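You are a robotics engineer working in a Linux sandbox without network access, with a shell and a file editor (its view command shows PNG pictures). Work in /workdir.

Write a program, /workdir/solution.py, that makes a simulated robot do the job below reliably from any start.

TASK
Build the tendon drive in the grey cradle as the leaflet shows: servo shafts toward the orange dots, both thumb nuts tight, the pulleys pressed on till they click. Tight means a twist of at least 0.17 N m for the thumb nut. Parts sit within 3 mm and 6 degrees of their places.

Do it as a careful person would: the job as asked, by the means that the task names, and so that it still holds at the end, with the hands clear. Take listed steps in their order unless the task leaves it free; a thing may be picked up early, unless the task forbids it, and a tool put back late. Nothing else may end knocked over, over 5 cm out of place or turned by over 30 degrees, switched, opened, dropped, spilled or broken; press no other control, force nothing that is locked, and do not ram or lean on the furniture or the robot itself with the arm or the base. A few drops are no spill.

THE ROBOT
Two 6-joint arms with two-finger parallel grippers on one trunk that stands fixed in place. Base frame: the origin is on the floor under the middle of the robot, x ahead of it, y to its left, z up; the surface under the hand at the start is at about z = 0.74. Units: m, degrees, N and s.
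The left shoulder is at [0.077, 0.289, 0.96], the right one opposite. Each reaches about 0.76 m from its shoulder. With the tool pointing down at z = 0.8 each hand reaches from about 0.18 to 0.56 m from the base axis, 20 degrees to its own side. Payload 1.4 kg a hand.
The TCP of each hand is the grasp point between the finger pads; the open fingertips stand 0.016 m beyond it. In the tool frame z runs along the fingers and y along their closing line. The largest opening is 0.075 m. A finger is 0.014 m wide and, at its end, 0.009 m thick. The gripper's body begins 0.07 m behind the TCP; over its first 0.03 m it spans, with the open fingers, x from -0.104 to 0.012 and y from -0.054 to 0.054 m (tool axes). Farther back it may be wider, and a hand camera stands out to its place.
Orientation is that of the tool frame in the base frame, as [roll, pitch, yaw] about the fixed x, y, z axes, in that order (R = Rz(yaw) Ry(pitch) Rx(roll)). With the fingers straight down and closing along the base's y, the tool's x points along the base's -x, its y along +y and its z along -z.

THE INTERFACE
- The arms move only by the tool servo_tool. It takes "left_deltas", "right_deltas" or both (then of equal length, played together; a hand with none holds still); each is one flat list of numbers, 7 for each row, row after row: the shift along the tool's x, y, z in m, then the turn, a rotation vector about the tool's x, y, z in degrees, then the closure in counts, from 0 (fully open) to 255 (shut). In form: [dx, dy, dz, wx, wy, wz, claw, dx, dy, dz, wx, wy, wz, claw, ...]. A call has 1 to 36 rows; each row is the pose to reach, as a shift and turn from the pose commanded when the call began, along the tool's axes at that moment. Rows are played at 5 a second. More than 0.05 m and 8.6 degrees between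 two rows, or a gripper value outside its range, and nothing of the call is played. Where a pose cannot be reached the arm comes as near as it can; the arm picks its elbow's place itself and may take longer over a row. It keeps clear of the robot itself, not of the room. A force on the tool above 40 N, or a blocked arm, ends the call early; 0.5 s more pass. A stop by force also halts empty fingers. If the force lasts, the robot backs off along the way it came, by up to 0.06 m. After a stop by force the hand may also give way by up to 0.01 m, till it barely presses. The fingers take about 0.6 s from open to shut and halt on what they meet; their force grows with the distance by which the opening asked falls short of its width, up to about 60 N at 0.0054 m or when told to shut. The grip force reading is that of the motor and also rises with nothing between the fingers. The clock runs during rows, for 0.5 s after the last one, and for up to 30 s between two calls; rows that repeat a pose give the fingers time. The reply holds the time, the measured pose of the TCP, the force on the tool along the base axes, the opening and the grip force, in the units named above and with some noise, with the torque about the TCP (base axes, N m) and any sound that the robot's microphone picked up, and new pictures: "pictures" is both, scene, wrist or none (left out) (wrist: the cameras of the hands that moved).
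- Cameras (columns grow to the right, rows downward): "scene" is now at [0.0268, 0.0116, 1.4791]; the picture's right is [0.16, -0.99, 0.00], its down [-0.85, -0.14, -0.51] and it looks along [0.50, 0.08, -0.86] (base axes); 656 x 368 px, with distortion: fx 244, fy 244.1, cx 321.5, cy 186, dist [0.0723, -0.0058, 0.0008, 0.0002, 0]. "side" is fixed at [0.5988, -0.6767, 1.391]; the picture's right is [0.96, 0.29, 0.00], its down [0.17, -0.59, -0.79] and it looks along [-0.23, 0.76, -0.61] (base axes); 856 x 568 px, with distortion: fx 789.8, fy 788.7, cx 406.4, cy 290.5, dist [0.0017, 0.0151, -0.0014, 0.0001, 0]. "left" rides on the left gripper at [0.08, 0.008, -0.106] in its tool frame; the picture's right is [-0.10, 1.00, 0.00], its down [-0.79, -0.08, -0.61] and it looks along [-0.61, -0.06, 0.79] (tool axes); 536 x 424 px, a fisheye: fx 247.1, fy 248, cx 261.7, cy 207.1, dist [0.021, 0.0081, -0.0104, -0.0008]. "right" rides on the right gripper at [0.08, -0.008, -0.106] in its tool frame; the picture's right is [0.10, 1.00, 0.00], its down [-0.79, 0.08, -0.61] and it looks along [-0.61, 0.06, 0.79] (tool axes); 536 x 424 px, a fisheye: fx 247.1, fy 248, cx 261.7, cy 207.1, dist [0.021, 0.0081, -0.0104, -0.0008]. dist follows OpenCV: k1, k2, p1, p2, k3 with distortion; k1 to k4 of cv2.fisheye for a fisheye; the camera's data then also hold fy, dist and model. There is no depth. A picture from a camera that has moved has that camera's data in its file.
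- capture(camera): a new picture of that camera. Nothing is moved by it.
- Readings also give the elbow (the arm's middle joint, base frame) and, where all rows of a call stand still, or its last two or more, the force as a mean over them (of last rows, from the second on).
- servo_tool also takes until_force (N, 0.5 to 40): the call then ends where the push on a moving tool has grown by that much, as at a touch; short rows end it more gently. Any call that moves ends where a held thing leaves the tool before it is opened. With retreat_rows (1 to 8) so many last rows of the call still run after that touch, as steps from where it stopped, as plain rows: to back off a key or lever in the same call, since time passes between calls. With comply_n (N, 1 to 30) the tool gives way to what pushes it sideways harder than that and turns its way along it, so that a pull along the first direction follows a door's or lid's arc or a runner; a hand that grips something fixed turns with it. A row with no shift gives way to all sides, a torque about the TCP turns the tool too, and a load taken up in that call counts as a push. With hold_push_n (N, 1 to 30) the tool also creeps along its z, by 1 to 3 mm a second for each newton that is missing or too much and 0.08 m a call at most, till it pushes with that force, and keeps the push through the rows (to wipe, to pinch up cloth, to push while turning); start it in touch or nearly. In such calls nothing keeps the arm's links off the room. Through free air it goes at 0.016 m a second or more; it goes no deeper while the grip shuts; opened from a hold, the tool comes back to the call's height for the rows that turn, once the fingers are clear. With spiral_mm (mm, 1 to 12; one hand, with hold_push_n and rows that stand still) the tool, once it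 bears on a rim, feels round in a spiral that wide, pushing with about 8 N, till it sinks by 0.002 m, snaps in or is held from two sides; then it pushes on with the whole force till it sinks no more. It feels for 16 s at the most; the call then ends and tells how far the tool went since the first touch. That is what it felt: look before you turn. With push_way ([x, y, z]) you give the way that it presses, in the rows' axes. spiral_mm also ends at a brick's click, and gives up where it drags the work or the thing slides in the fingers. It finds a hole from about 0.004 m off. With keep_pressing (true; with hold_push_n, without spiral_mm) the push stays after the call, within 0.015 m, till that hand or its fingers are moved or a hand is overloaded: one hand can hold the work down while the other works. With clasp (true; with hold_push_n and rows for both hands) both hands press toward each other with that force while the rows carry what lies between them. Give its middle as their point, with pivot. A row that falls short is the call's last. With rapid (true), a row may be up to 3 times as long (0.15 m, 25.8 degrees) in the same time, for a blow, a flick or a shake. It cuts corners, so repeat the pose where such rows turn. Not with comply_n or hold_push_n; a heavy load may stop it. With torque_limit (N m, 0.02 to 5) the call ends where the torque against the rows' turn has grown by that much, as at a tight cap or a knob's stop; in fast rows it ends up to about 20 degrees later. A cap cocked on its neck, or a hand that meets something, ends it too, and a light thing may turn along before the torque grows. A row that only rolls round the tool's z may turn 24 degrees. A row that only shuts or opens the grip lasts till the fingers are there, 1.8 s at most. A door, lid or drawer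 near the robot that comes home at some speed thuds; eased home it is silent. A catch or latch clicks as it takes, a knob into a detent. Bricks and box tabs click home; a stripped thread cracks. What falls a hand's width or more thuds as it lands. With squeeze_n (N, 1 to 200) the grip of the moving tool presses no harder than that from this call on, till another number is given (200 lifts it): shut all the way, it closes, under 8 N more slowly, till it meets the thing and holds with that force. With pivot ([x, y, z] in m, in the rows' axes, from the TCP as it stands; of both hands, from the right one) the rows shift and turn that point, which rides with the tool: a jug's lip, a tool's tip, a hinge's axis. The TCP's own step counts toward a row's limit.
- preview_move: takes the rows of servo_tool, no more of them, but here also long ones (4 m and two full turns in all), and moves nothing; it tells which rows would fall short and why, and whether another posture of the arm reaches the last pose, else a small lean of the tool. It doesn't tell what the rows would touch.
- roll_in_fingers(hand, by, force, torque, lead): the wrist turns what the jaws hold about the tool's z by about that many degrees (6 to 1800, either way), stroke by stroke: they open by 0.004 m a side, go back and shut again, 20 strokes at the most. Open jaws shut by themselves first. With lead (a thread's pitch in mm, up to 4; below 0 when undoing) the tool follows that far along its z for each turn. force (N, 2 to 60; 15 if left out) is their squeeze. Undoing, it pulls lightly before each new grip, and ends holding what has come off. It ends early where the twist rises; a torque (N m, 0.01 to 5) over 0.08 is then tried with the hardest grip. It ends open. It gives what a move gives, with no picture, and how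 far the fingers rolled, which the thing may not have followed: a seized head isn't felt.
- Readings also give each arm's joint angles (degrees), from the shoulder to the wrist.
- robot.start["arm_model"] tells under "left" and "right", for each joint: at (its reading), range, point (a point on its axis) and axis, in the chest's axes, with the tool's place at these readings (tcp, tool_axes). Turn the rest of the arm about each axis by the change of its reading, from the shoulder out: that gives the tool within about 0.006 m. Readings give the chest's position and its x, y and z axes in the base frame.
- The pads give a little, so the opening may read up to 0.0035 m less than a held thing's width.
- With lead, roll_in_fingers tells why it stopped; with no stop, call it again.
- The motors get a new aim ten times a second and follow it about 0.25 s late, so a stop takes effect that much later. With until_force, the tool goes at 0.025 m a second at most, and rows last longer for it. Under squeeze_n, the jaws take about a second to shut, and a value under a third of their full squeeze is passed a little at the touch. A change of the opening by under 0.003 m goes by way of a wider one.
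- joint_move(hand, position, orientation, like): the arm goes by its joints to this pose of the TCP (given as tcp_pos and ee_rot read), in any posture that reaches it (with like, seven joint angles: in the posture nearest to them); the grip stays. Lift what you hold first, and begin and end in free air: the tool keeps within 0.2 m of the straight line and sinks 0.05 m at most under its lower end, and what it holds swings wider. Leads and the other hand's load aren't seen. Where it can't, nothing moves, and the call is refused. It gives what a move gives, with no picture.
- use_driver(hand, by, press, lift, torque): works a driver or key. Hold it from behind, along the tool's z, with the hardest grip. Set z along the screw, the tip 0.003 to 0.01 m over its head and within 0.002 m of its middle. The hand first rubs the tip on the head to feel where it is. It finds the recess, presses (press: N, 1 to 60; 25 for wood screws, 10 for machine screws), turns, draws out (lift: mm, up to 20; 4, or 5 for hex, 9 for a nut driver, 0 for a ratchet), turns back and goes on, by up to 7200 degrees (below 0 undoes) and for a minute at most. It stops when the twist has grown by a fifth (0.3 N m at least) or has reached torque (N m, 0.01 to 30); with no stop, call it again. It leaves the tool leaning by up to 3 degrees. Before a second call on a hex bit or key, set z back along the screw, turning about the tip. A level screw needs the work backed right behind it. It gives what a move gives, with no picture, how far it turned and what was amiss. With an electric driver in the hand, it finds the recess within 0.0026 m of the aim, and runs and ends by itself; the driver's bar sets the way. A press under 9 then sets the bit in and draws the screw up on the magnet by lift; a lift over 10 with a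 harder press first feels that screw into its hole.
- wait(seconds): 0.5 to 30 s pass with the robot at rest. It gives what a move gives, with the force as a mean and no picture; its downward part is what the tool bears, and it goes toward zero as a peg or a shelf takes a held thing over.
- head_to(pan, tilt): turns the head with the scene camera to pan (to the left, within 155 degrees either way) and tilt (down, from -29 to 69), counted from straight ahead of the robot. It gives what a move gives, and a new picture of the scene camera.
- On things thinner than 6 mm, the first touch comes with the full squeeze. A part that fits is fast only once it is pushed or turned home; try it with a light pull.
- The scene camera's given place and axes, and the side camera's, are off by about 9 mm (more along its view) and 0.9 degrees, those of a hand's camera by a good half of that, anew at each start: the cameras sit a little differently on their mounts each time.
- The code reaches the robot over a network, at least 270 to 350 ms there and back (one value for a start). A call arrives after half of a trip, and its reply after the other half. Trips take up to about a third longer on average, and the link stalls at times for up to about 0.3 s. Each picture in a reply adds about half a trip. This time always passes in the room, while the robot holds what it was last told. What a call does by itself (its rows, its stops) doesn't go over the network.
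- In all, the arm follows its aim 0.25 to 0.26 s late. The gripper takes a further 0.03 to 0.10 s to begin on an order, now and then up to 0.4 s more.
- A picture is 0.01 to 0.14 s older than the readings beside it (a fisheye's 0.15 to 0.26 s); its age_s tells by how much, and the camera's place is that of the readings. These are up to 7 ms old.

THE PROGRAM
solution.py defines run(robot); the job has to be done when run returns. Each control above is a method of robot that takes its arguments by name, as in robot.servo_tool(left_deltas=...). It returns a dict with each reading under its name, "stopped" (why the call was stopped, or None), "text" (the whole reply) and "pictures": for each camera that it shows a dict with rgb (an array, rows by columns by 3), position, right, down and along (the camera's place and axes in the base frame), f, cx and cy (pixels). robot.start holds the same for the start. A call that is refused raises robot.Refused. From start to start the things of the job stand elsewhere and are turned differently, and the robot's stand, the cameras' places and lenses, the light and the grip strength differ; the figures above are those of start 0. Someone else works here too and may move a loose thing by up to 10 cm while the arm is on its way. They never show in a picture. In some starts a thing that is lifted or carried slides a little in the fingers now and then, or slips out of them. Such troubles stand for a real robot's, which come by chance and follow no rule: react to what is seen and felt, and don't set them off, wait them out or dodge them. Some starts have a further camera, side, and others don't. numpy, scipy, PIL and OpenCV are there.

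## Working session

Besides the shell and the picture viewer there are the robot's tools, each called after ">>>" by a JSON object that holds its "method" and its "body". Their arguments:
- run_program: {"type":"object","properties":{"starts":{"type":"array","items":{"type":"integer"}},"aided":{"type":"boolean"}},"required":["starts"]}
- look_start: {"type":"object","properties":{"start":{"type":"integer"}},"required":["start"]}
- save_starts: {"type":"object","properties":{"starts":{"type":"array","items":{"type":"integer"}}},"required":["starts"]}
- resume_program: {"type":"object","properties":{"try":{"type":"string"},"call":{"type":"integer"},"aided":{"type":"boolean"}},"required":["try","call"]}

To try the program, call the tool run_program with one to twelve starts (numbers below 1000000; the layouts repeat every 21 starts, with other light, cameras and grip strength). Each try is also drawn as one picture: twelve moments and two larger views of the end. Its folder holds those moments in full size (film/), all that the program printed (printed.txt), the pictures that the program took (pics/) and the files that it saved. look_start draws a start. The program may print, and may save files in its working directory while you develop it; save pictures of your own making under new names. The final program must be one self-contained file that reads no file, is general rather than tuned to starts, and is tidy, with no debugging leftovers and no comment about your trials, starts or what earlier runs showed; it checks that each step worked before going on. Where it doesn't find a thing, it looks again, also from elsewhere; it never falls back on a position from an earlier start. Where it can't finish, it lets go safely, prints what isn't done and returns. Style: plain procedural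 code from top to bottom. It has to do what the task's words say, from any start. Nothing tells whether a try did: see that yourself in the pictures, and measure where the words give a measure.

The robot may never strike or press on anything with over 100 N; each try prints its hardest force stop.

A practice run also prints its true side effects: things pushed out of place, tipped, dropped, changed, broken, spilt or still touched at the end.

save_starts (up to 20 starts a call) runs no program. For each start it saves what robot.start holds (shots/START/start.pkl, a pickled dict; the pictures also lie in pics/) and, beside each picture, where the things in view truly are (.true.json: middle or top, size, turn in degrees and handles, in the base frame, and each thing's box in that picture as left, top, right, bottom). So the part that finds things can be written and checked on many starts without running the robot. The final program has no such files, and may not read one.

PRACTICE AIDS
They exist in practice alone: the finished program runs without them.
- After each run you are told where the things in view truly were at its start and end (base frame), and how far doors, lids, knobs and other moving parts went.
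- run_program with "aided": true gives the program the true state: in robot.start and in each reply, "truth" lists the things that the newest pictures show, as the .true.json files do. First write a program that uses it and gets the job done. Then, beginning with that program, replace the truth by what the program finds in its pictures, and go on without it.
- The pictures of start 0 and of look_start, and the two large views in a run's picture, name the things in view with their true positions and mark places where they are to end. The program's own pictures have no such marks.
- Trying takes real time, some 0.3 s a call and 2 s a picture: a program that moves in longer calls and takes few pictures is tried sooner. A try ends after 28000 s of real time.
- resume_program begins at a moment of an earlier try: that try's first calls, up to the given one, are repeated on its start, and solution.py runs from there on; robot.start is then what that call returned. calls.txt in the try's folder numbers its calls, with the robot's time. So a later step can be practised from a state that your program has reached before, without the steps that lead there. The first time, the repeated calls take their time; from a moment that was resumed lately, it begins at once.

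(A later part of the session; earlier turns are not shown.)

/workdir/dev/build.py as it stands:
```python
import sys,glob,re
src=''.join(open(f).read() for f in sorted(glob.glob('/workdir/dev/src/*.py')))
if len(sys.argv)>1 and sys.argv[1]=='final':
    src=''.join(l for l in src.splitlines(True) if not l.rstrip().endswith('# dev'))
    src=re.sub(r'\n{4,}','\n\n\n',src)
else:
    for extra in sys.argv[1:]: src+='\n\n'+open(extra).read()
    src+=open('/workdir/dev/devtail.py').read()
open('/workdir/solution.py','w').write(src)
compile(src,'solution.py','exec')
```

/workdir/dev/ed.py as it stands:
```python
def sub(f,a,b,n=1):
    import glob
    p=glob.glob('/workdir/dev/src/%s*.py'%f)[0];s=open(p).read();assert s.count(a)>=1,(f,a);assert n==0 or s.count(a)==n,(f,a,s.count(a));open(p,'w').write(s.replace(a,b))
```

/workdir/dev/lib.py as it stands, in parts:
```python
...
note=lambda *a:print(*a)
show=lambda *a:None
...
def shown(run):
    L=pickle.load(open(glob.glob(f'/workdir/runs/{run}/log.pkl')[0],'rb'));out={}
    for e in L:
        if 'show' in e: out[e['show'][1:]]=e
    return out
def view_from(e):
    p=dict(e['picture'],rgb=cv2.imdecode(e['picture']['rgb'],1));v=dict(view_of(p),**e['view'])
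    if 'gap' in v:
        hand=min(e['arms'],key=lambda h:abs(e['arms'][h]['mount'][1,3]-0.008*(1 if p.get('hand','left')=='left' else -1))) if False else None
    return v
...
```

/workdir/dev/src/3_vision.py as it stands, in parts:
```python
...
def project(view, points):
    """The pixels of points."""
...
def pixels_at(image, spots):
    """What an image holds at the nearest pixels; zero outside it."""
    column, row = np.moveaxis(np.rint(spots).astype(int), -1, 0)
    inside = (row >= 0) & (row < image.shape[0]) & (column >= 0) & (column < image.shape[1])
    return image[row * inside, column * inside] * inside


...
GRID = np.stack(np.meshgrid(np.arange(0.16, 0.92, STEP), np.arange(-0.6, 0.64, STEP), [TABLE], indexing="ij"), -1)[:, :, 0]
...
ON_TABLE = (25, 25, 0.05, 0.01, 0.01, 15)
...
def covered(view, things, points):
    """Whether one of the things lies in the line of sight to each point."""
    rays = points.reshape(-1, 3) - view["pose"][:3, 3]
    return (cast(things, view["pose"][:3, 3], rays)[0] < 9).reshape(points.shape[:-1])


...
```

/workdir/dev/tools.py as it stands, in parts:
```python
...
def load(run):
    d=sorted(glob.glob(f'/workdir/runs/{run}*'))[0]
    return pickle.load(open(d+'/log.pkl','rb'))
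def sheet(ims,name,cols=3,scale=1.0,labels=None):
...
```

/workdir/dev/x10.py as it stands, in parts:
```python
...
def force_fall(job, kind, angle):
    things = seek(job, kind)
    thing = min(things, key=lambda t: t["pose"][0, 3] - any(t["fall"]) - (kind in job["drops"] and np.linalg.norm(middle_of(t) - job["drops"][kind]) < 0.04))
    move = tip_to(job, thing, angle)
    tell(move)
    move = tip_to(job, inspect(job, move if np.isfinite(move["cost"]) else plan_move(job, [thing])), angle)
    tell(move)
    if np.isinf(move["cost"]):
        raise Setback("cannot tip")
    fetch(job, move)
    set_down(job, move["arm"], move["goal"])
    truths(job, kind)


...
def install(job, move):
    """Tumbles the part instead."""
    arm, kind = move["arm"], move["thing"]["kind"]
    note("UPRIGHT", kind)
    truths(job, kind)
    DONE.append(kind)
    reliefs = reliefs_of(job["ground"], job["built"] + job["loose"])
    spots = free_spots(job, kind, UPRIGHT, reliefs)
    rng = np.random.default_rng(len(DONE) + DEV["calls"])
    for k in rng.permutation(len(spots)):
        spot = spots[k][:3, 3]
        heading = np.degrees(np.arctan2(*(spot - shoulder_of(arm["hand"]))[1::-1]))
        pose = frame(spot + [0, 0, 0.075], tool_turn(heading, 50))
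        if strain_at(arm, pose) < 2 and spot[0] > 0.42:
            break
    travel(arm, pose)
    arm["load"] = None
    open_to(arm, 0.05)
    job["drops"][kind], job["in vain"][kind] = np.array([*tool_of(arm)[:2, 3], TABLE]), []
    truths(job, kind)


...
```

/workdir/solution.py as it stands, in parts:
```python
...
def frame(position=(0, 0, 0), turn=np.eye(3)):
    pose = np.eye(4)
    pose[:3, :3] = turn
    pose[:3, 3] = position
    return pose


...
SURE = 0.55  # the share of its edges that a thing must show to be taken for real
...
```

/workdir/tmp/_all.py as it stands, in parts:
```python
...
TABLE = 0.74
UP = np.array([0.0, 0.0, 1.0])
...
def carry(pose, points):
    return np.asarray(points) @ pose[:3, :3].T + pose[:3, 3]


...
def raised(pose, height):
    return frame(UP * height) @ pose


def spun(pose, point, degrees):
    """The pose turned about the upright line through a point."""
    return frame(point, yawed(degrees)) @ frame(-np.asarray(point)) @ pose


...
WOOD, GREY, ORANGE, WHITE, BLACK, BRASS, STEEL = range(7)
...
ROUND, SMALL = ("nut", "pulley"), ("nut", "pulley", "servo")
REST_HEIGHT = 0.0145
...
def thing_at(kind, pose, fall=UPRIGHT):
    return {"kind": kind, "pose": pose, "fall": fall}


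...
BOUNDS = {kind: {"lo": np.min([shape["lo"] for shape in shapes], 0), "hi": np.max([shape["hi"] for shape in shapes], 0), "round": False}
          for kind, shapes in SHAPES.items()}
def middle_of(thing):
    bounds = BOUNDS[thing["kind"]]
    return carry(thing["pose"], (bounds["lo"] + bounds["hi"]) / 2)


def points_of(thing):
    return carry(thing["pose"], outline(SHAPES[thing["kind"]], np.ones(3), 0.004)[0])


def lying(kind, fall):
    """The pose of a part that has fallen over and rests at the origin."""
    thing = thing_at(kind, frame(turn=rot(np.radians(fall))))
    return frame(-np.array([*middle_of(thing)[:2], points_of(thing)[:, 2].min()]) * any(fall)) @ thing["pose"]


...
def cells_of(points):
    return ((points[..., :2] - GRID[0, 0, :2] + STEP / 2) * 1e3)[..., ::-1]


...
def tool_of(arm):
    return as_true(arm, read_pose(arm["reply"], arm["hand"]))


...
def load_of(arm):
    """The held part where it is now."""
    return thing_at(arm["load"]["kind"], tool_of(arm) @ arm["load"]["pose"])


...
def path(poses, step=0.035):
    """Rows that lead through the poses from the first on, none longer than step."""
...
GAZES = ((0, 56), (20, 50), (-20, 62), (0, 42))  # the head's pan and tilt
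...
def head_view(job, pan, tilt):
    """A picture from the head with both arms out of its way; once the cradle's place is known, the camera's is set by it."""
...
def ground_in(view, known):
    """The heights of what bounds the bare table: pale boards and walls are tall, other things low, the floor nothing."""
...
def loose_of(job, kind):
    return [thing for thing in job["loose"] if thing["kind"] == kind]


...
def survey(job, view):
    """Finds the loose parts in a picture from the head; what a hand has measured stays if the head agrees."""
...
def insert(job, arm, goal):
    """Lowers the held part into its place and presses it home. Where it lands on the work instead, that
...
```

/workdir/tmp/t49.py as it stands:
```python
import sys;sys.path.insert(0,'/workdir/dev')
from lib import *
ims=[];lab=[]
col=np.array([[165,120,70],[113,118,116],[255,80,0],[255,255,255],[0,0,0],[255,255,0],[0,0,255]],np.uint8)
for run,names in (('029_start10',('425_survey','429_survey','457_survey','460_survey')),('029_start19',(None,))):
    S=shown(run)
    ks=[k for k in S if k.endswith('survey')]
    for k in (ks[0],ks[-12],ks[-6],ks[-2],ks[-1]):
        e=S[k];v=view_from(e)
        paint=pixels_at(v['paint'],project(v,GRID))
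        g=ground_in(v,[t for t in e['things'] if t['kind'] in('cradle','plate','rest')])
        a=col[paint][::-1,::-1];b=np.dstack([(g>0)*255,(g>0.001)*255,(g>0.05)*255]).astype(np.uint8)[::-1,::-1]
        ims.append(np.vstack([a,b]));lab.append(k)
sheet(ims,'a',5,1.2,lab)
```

View /workdir/tmp/a.png

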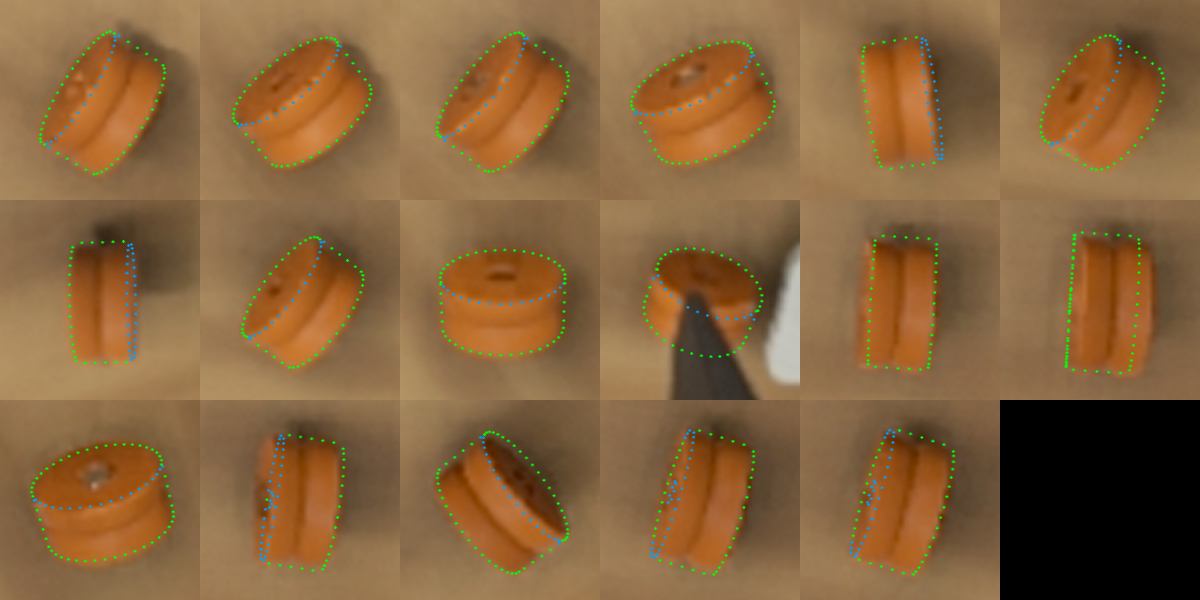

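```bash
cd /workdir && cp -r dev/src dev/src_v029 && cat > tmp/e1.py <<'EOF'
import sys;sys.path.insert(0,'/workdir/dev')
from ed import sub
sub('2','''UPRIGHT = (0, 0, 0)
FALLS = {"servo": [(0, 75, 0), (0, -75, 0), (90, 0, 0), (-90, 0, 0), (0, -156, 0)],  # how a fallen part can lie, as rotation vectors
         "nut": [(0, 90, 0), (0, 180, 0)], "pulley": [(0, 90, 0), (0, 180, 0)]}
''','''UPRIGHT, ON_EDGE, UPSIDE_DOWN = (0, 0, 0), (0, 90, 0), (0, 180, 0)  # how a part can lie, as rotation vectors
FALLS = {"servo": [(0, 75, 0), (0, -75, 0), (90, 0, 0), (-90, 0, 0), (0, -156, 0)], "plate": [],
         "nut": [ON_EDGE, UPSIDE_DOWN], "pulley": [ON_EDGE, UPSIDE_DOWN]}
''')
sub('3','''def locate(view, thing, others, reach, turn, spread=ON_TABLE):''','''def shows_underside(view, thing):
    """Above zero if a round part that lies flat shows the nut's hub, or the pulley's bore in place of its screw."""
    top = carry(thing["pose"], UP * BOUNDS[thing["kind"]]["hi"])
    angles = np.arctan2(*(view["pose"][:3, 3] - top)[1::-1]) + np.linspace(-0.7, 0.7, 9)
    rings = top + np.arange(22)[:, None, None] / 2e3 * np.stack([np.cos(angles), np.sin(angles), 0 * angles], -1)
    red, green, blue = cv2.remap(view["rgb"], project(view, rings).astype(np.float32), None, cv2.INTER_LINEAR).mean(1).T + 1
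    if thing["kind"] == "pulley":
        return 0.22 - blue[:3].mean() / red[14:20].mean()
    return max(min(green[10:k].max(), green[k + 1:].max()) / green[k] for k in range(11, 21)) - 1.02


def locate(view, thing, others, reach, turn, spread=ON_TABLE):''')
sub('3','''def identify(view, thing, others, dropped):
    """Recognizes a loose part from nearby. If it doesn't look upright, or may have been dropped, all ways to lie are tried."""''',
'''def identify(view, thing, others, drop):
    """Recognizes a loose part from nearby. If it doesn't look upright, or one of its kind has left the fingers
    at the pose `drop`, all ways to lie are tried."""''')
sub('3','''    if dropped or tries[0]["share"] < 0.7:
        tries += [locate(view, thing_at(kind, spot @ lying(kind, fall), fall), others, 0.035, 180) for fall in FALLS.get(kind, ())]''',
'''    if drop is not None or tries[0]["share"] < 0.7:
        tries += [locate(view, thing_at(kind, spot @ lying(kind, fall), fall), others, 0.035, 180) for fall in FALLS[kind]]''')
sub('3','''    note("    lies", [round(each["share"], 2) for each in tries])  # dev
    found = max(tries, key=lambda each: each["share"] + 0.05 * (each is tries[0]))
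''','''    note("    lies", [round(each["share"], 2) for each in tries], kind in ROUND and round(shows_underside(view, tries[0]), 2))  # dev
    found = max(tries, key=lambda each: each["share"] + 0.05 * (each is tries[0]))
    if kind in ROUND and found["fall"] != ON_EDGE:
        found = max(tries[::2], key=lambda each: each["share"] + (shows_underside(view, tries[0]) - 0.05) * any(each["fall"]))
    if found["fall"] == ON_EDGE:  # it shows few clear edges then, and its two faces look alike
        found["share"] += 0.12
        if drop is not None and found["pose"][:3, 2] @ drop[:3, 2] < -0.5:
            found["pose"] = spun(found["pose"], middle_of(found), 180)
''')
sub('4','''(kind in ROUND and fall[1] == 90)''','''(fall == ON_EDGE)''')
sub('4','''    """Some poses for a part on the bare table, clear of all else, from those nearest to the cradle and the robot."""
    spots = GRID[::8, ::8].reshape(-1, 3)
''','''    """Some poses for a part on the bare table, clear of all else, from those nearest to the cradle and the robot.
    One that is not upright may roll, and keeps farther from the table's edge."""
    bounds = cv2.dilate(job["ground"], np.ones((31, 31) if any(fall) else (15, 15), np.uint8))
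    spots = GRID[::8, ::8][bounds[::8, ::8] == 0]
''')
sub('6','''def ground_in(view, known):
    """The heights of what bounds the bare table: pale boards and walls are tall, other things low, the floor nothing."""
    paint = pixels_at(view["paint"], project(view, GRID))
    unknown = ~covered(view, known, GRID)
    rough = cv2.morphologyEx(((paint != WOOD) & unknown).astype(np.uint8), cv2.MORPH_OPEN, np.ones((21, 21), np.uint8)) > 0
''','''def ground_in(view, known):
    """The heights of what bounds the bare table: pale boards and walls are tall, other things low, the floor nothing."""
    paint = pixels_at(view["paint"] + 1, project(view, GRID)) - 1
    rough = cv2.medianBlur(((paint != WOOD) & ~covered(view, known, GRID)).astype(np.uint8), 7)
    rough = cv2.morphologyEx(rough, cv2.MORPH_OPEN, np.ones((21, 21), np.uint8)) > 0
''')
sub('6','''    bare = (job["ground"] == 0) & (np.linalg.norm(GRID - job["built"][0]["pose"][:3, 3], axis=-1) < 0.48)
''','''    bare = ((job["ground"] == 0) | (kind == "plate")) & (np.linalg.norm(GRID - job["built"][0]["pose"][:3, 3], axis=-1) < 0.48)
''')
sub('6','''def survey(job, view):
    """Finds the loose parts in a picture from the head; what a hand has measured stays if the head agrees."""
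    earlier, job["ground"] = job["loose"], 0 * job["ground"]
    loose = [thing for thing in loose_of(job, "rest") if thing.get("bare")]
''','''def survey(job, gaze):
    """Finds the loose parts in a picture from the head, and gives that. What a hand has measured stays if the head agrees."""
    view, loose = head_view(job, *gaze), [thing for thing in loose_of(job, "rest") if thing.get("bare")]
''')
sub('6','''            same = [old for old in earlier if old["kind"] == kind and old.get("measured")''','''            same = [old for old in loose_of(job, kind) if old.get("measured")''')
sub('6','''        if kind == "plate":
            if not any(thing["kind"] == "rest" for thing in loose):
                loose += [thing_at("rest", raised(thing["pose"], -REST_HEIGHT)) for thing in loose]
            job["ground"] = ground_in(view, job["built"] + loose)
''','''        if kind == "plate" and not any(thing["kind"] == "rest" for thing in loose):
            loose += [thing_at("rest", raised(thing["pose"], -REST_HEIGHT)) for thing in loose]
        if kind == "plate" and gaze == GAZES[0]:
            job["ground"] = ground_in(view, job["built"] + loose)
''')
sub('6','''    show("survey", view, job["built"] + loose)  # dev
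''','''    show("survey", view, job["built"] + loose)  # dev
    return view
''')
sub('6','''        view = head_view(job, *gaze)
        survey(job, view)
''','''        view = survey(job, gaze)
''')
sub('6','''others, kind in job["drops"])''','''others, job["drops"].get(kind))''')
sub('6','''    points = [job["drops"][kind]] if kind in job["drops"] else []''','''    points = [np.array([*job["drops"][kind][:2, 3], TABLE])] if kind in job["drops"] else []''')
sub('7','''job["built"] + job["loose"], kind in job["drops"])''','''job["built"] + job["loose"], job["drops"].get(kind))''')
sub('7','''        job["drops"][kind] = goal[:3, 3]''','''        job["drops"][kind] = goal''')
sub('8','''= np.array([*tool_of(arm)[:2, 3], TABLE]), []''','''= load_of(arm)["pose"], []''')
EOF
python3 tmp/e1.py && sed -i 's/job\["drops"\]\[kind\], job\["in vain"\]\[kind\] = np.array(\[\*tool_of(arm)\[:2, 3\], TABLE\]), \[\]/job["drops"][kind], job["in vain"][kind] = frame(tool_of(arm)[:3, 3]), []/; s/middle_of(t) - job\["drops"\]\[kind\])/middle_of(t) - job["drops"][kind][:3, 3])/' dev/x10.py && grep -n "pixels_at" -A4 dev/src/3_vision.py | sed -n 1,12p && python3 tmp/t49.py
```

```text
65:def pixels_at(image, spots):
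66-    """What an image holds at the nearest pixels; zero outside it."""
67-    column, row = np.moveaxis(np.rint(spots).astype(int), -1, 0)
68-    inside = (row >= 0) & (row < image.shape[0]) & (column >= 0) & (column < image.shape[1])
69-    return image[row * inside, column * inside] * inside
--
88:    keep = pixels_at(view["clear"], project(view, carry(pose, own))) > 0
89-    own, points, ways = own[keep], carry(pose, own[keep]), ways[keep] @ pose[:3, :3].T
90-    spot, reach = project(view, points), np.linalg.norm(points - eye, axis=1)
91-    rays = (points - eye) / reach[:, None]
92-    aside = np.cross(rays, ways)
--
```

View /workdir/tmp/a.png

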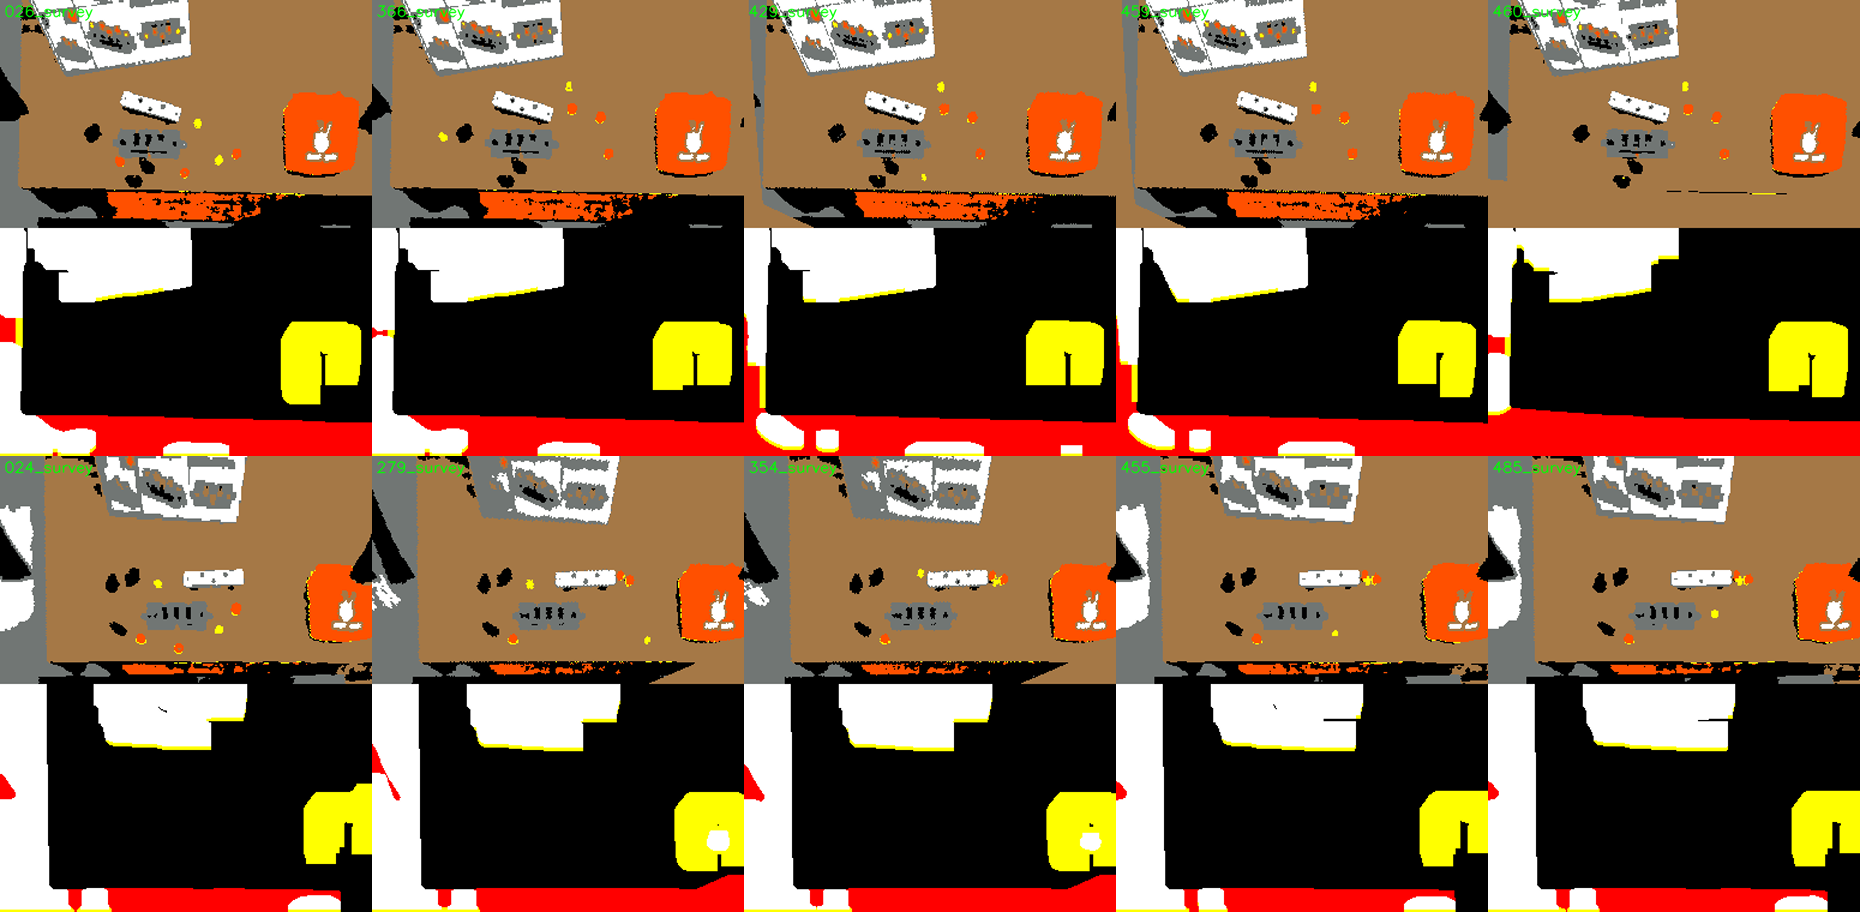

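```bash
cd /workdir && cat > tmp/e2.py <<'EOF'
import sys;sys.path.insert(0,'/workdir/dev')
from ed import sub
sub('6','''    paint = pixels_at(view["paint"] + 1, project(view, GRID)) - 1
    rough = cv2.medianBlur(((paint != WOOD) & ~covered(view, known, GRID)).astype(np.uint8), 7)
''','''    paint = pixels_at(view["paint"], project(view, GRID))
    rough = cv2.morphologyEx(((paint != WOOD) & ~covered(view, known, GRID)).astype(np.uint8), cv2.MORPH_CLOSE, np.ones((4, 4), np.uint8))
''')
EOF
python3 tmp/e2.py; sed -i 's/np.ones((4, 4), np.uint8))/np.ones((5, 5), np.uint8))/' dev/src/6_survey.py
cat > tmp/t53.py <<'EOF'
import sys;sys.path.insert(0,'/workdir/dev')
from lib import *
ims=[];lab=[];done=set()
for run in sorted((os.path.basename(os.path.dirname(f)) for f in glob.glob('/workdir/runs/02[24689]_*/log.pkl')),reverse=True):
    L=int(run.split('start')[1])%21
    if L in done: continue
    done.add(L)
    S=shown(run);k=[k for k in S if k.endswith('survey')][0];e=S[k];v=view_from(e)
    g=ground_in(v,[t for t in e['things'] if t['kind'] in('cradle','plate','rest')])
    im=np.clip(cv2.remap(v['rgb'],project(v,GRID).astype(np.float32),None,cv2.INTER_LINEAR),0,255)
    b=np.dstack([(g>0)*255,(g>0.001)*255,(g>0.05)*255])
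    im=np.where((g>0)[...,None],0.5*im+0.5*b[...,::-1],im).astype(np.uint8)[::-1,::-1]
    ims.append(im);lab.append(run[:3]+' L%d'%L)
    print(run,[t['kind'] for t in e['things'] if pixels_at(cv2.resize(g,None,fx=4,fy=4,interpolation=0),cells_of(points_of(t))).any()],end='; ')
sheet(ims,'a',5,1.2,lab)
EOF
python3 tmp/t53.py
```

```text
029_start5 []; 029_start19 []; 029_start10 []; 028_start79 []; 028_start77 []; 028_start72 []; 028_start71 []; 028_start60 []; 026_start46 []; 026_start45 []; 024_start33 []; 024_start21 []; 022_start7 []; 022_start6 []; 022_start2 []; 022_start15 []; 022_start13 []; 
```

View /workdir/tmp/a.png

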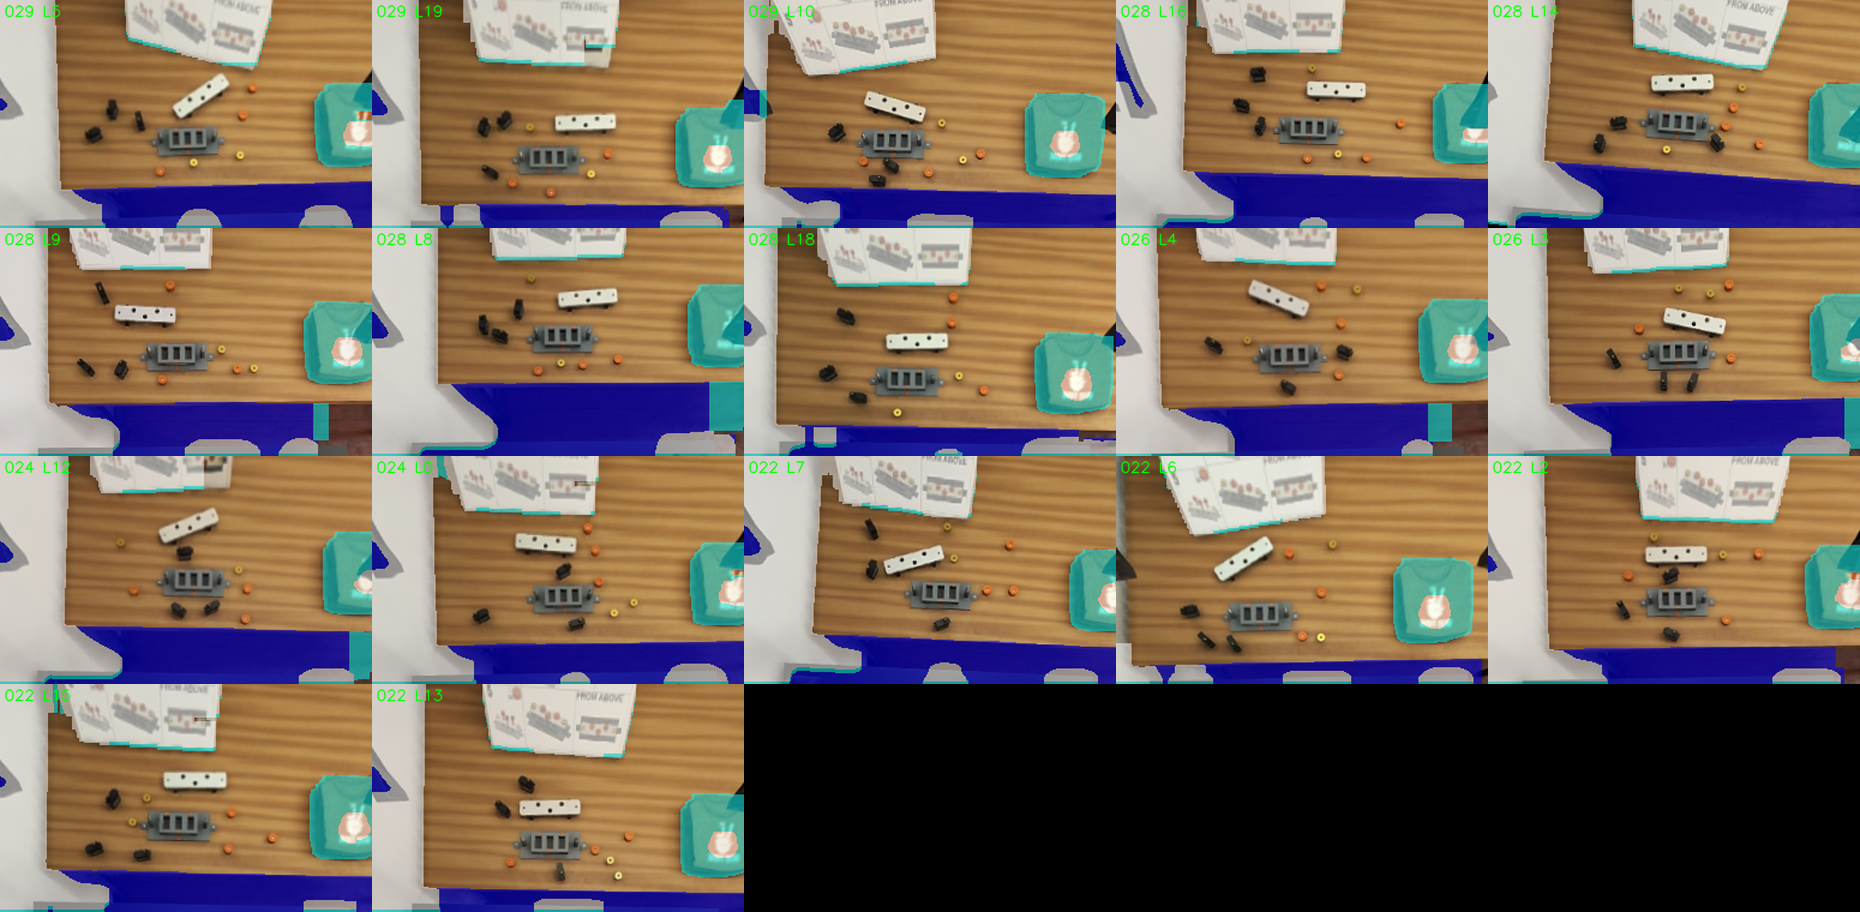

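```bash
cd /workdir && cat > tmp/e3.py <<'EOF'
import sys;sys.path.insert(0,'/workdir/dev')
from ed import sub
sub('4','''    """Some poses for a part on the bare table, clear of all else, from those nearest to the cradle and the robot.
    One that is not upright may roll, and keeps farther from the table's edge."""
    bounds = cv2.dilate(job["ground"], np.ones((31, 31) if any(fall) else (15, 15), np.uint8))
    spots = GRID[::8, ::8][bounds[::8, ::8] == 0]
    spots = spots[np.argsort(np.linalg.norm(spots - job["built"][0]["pose"][:3, 3] + [0.1, 0, 0], axis=1))][:400]
''','''    """Some poses for a part on the bare table, clear of all else, from those nearest to the cradle and the robot.
    One that is not upright may roll, and keeps farther from the table's edge."""
    bounds = cv2.dilate(job["ground"], np.ones((31, 31) if any(fall) else (15, 15), np.uint8))
    spots = GRID[::8, ::8][bounds[::8, ::8] == 0]
    distances = np.linalg.norm(spots - job["built"][0]["pose"][:3, 3] + [0.1, 0, 0], axis=1)
    spots = spots[np.argsort(distances)[:(distances < 0.45).sum()]]
''')
EOF
python3 tmp/e3.py && python3 dev/build.py && python3 -c "import ast;ast.parse(open('solution.py').read())" && cat > tmp/t54.py <<'EOF'
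import sys;sys.path.insert(0,'/workdir/dev')
from lib import *
import lib
D=[d for d in pickle.load(open('/workdir/tmp/round.pkl','rb')) if not d['name'].endswith('above')]
lib.note=lambda *a:None
bad=0
for d in D:
    th=d['e']['things'][0];f=identify(view_from(d['e']),thing_at(d['kind'],frame([*middle_of(th)[:2],TABLE])),d['e']['others'],np.eye(4))
    if f['fall'][1]!=90*round(d['tilt']/90) or f['share']<SURE: bad+=1;print(d['run'],d['name'],d['tilt'],f['fall'],f['share'])
print(len(D),bad)
EOF
python3 tmp/t54.py; timeout 500 python3 tmp/t21.py servo nut pulley 3 9 2>&1 | tail -12 | cut -c1-200
```

```text
029_start10 421_inspect 90 (0, 90, 0) 0.4722023064384214
64 1
3 | se L15(2) R10(8) L*-0(13) L10(7) | pl | nu R*45(13) L5(3) L*53(19 a32) R5(3) | pu R-0(2) L20(4) R*45(13) L15(4) 57s
9 | se L5(2) L15(3) L*45(15) L10(6) | pl | nu R10(4) L30(10) | pu L10(3) R25(5) L*55(13) L-0(2) 26s
```

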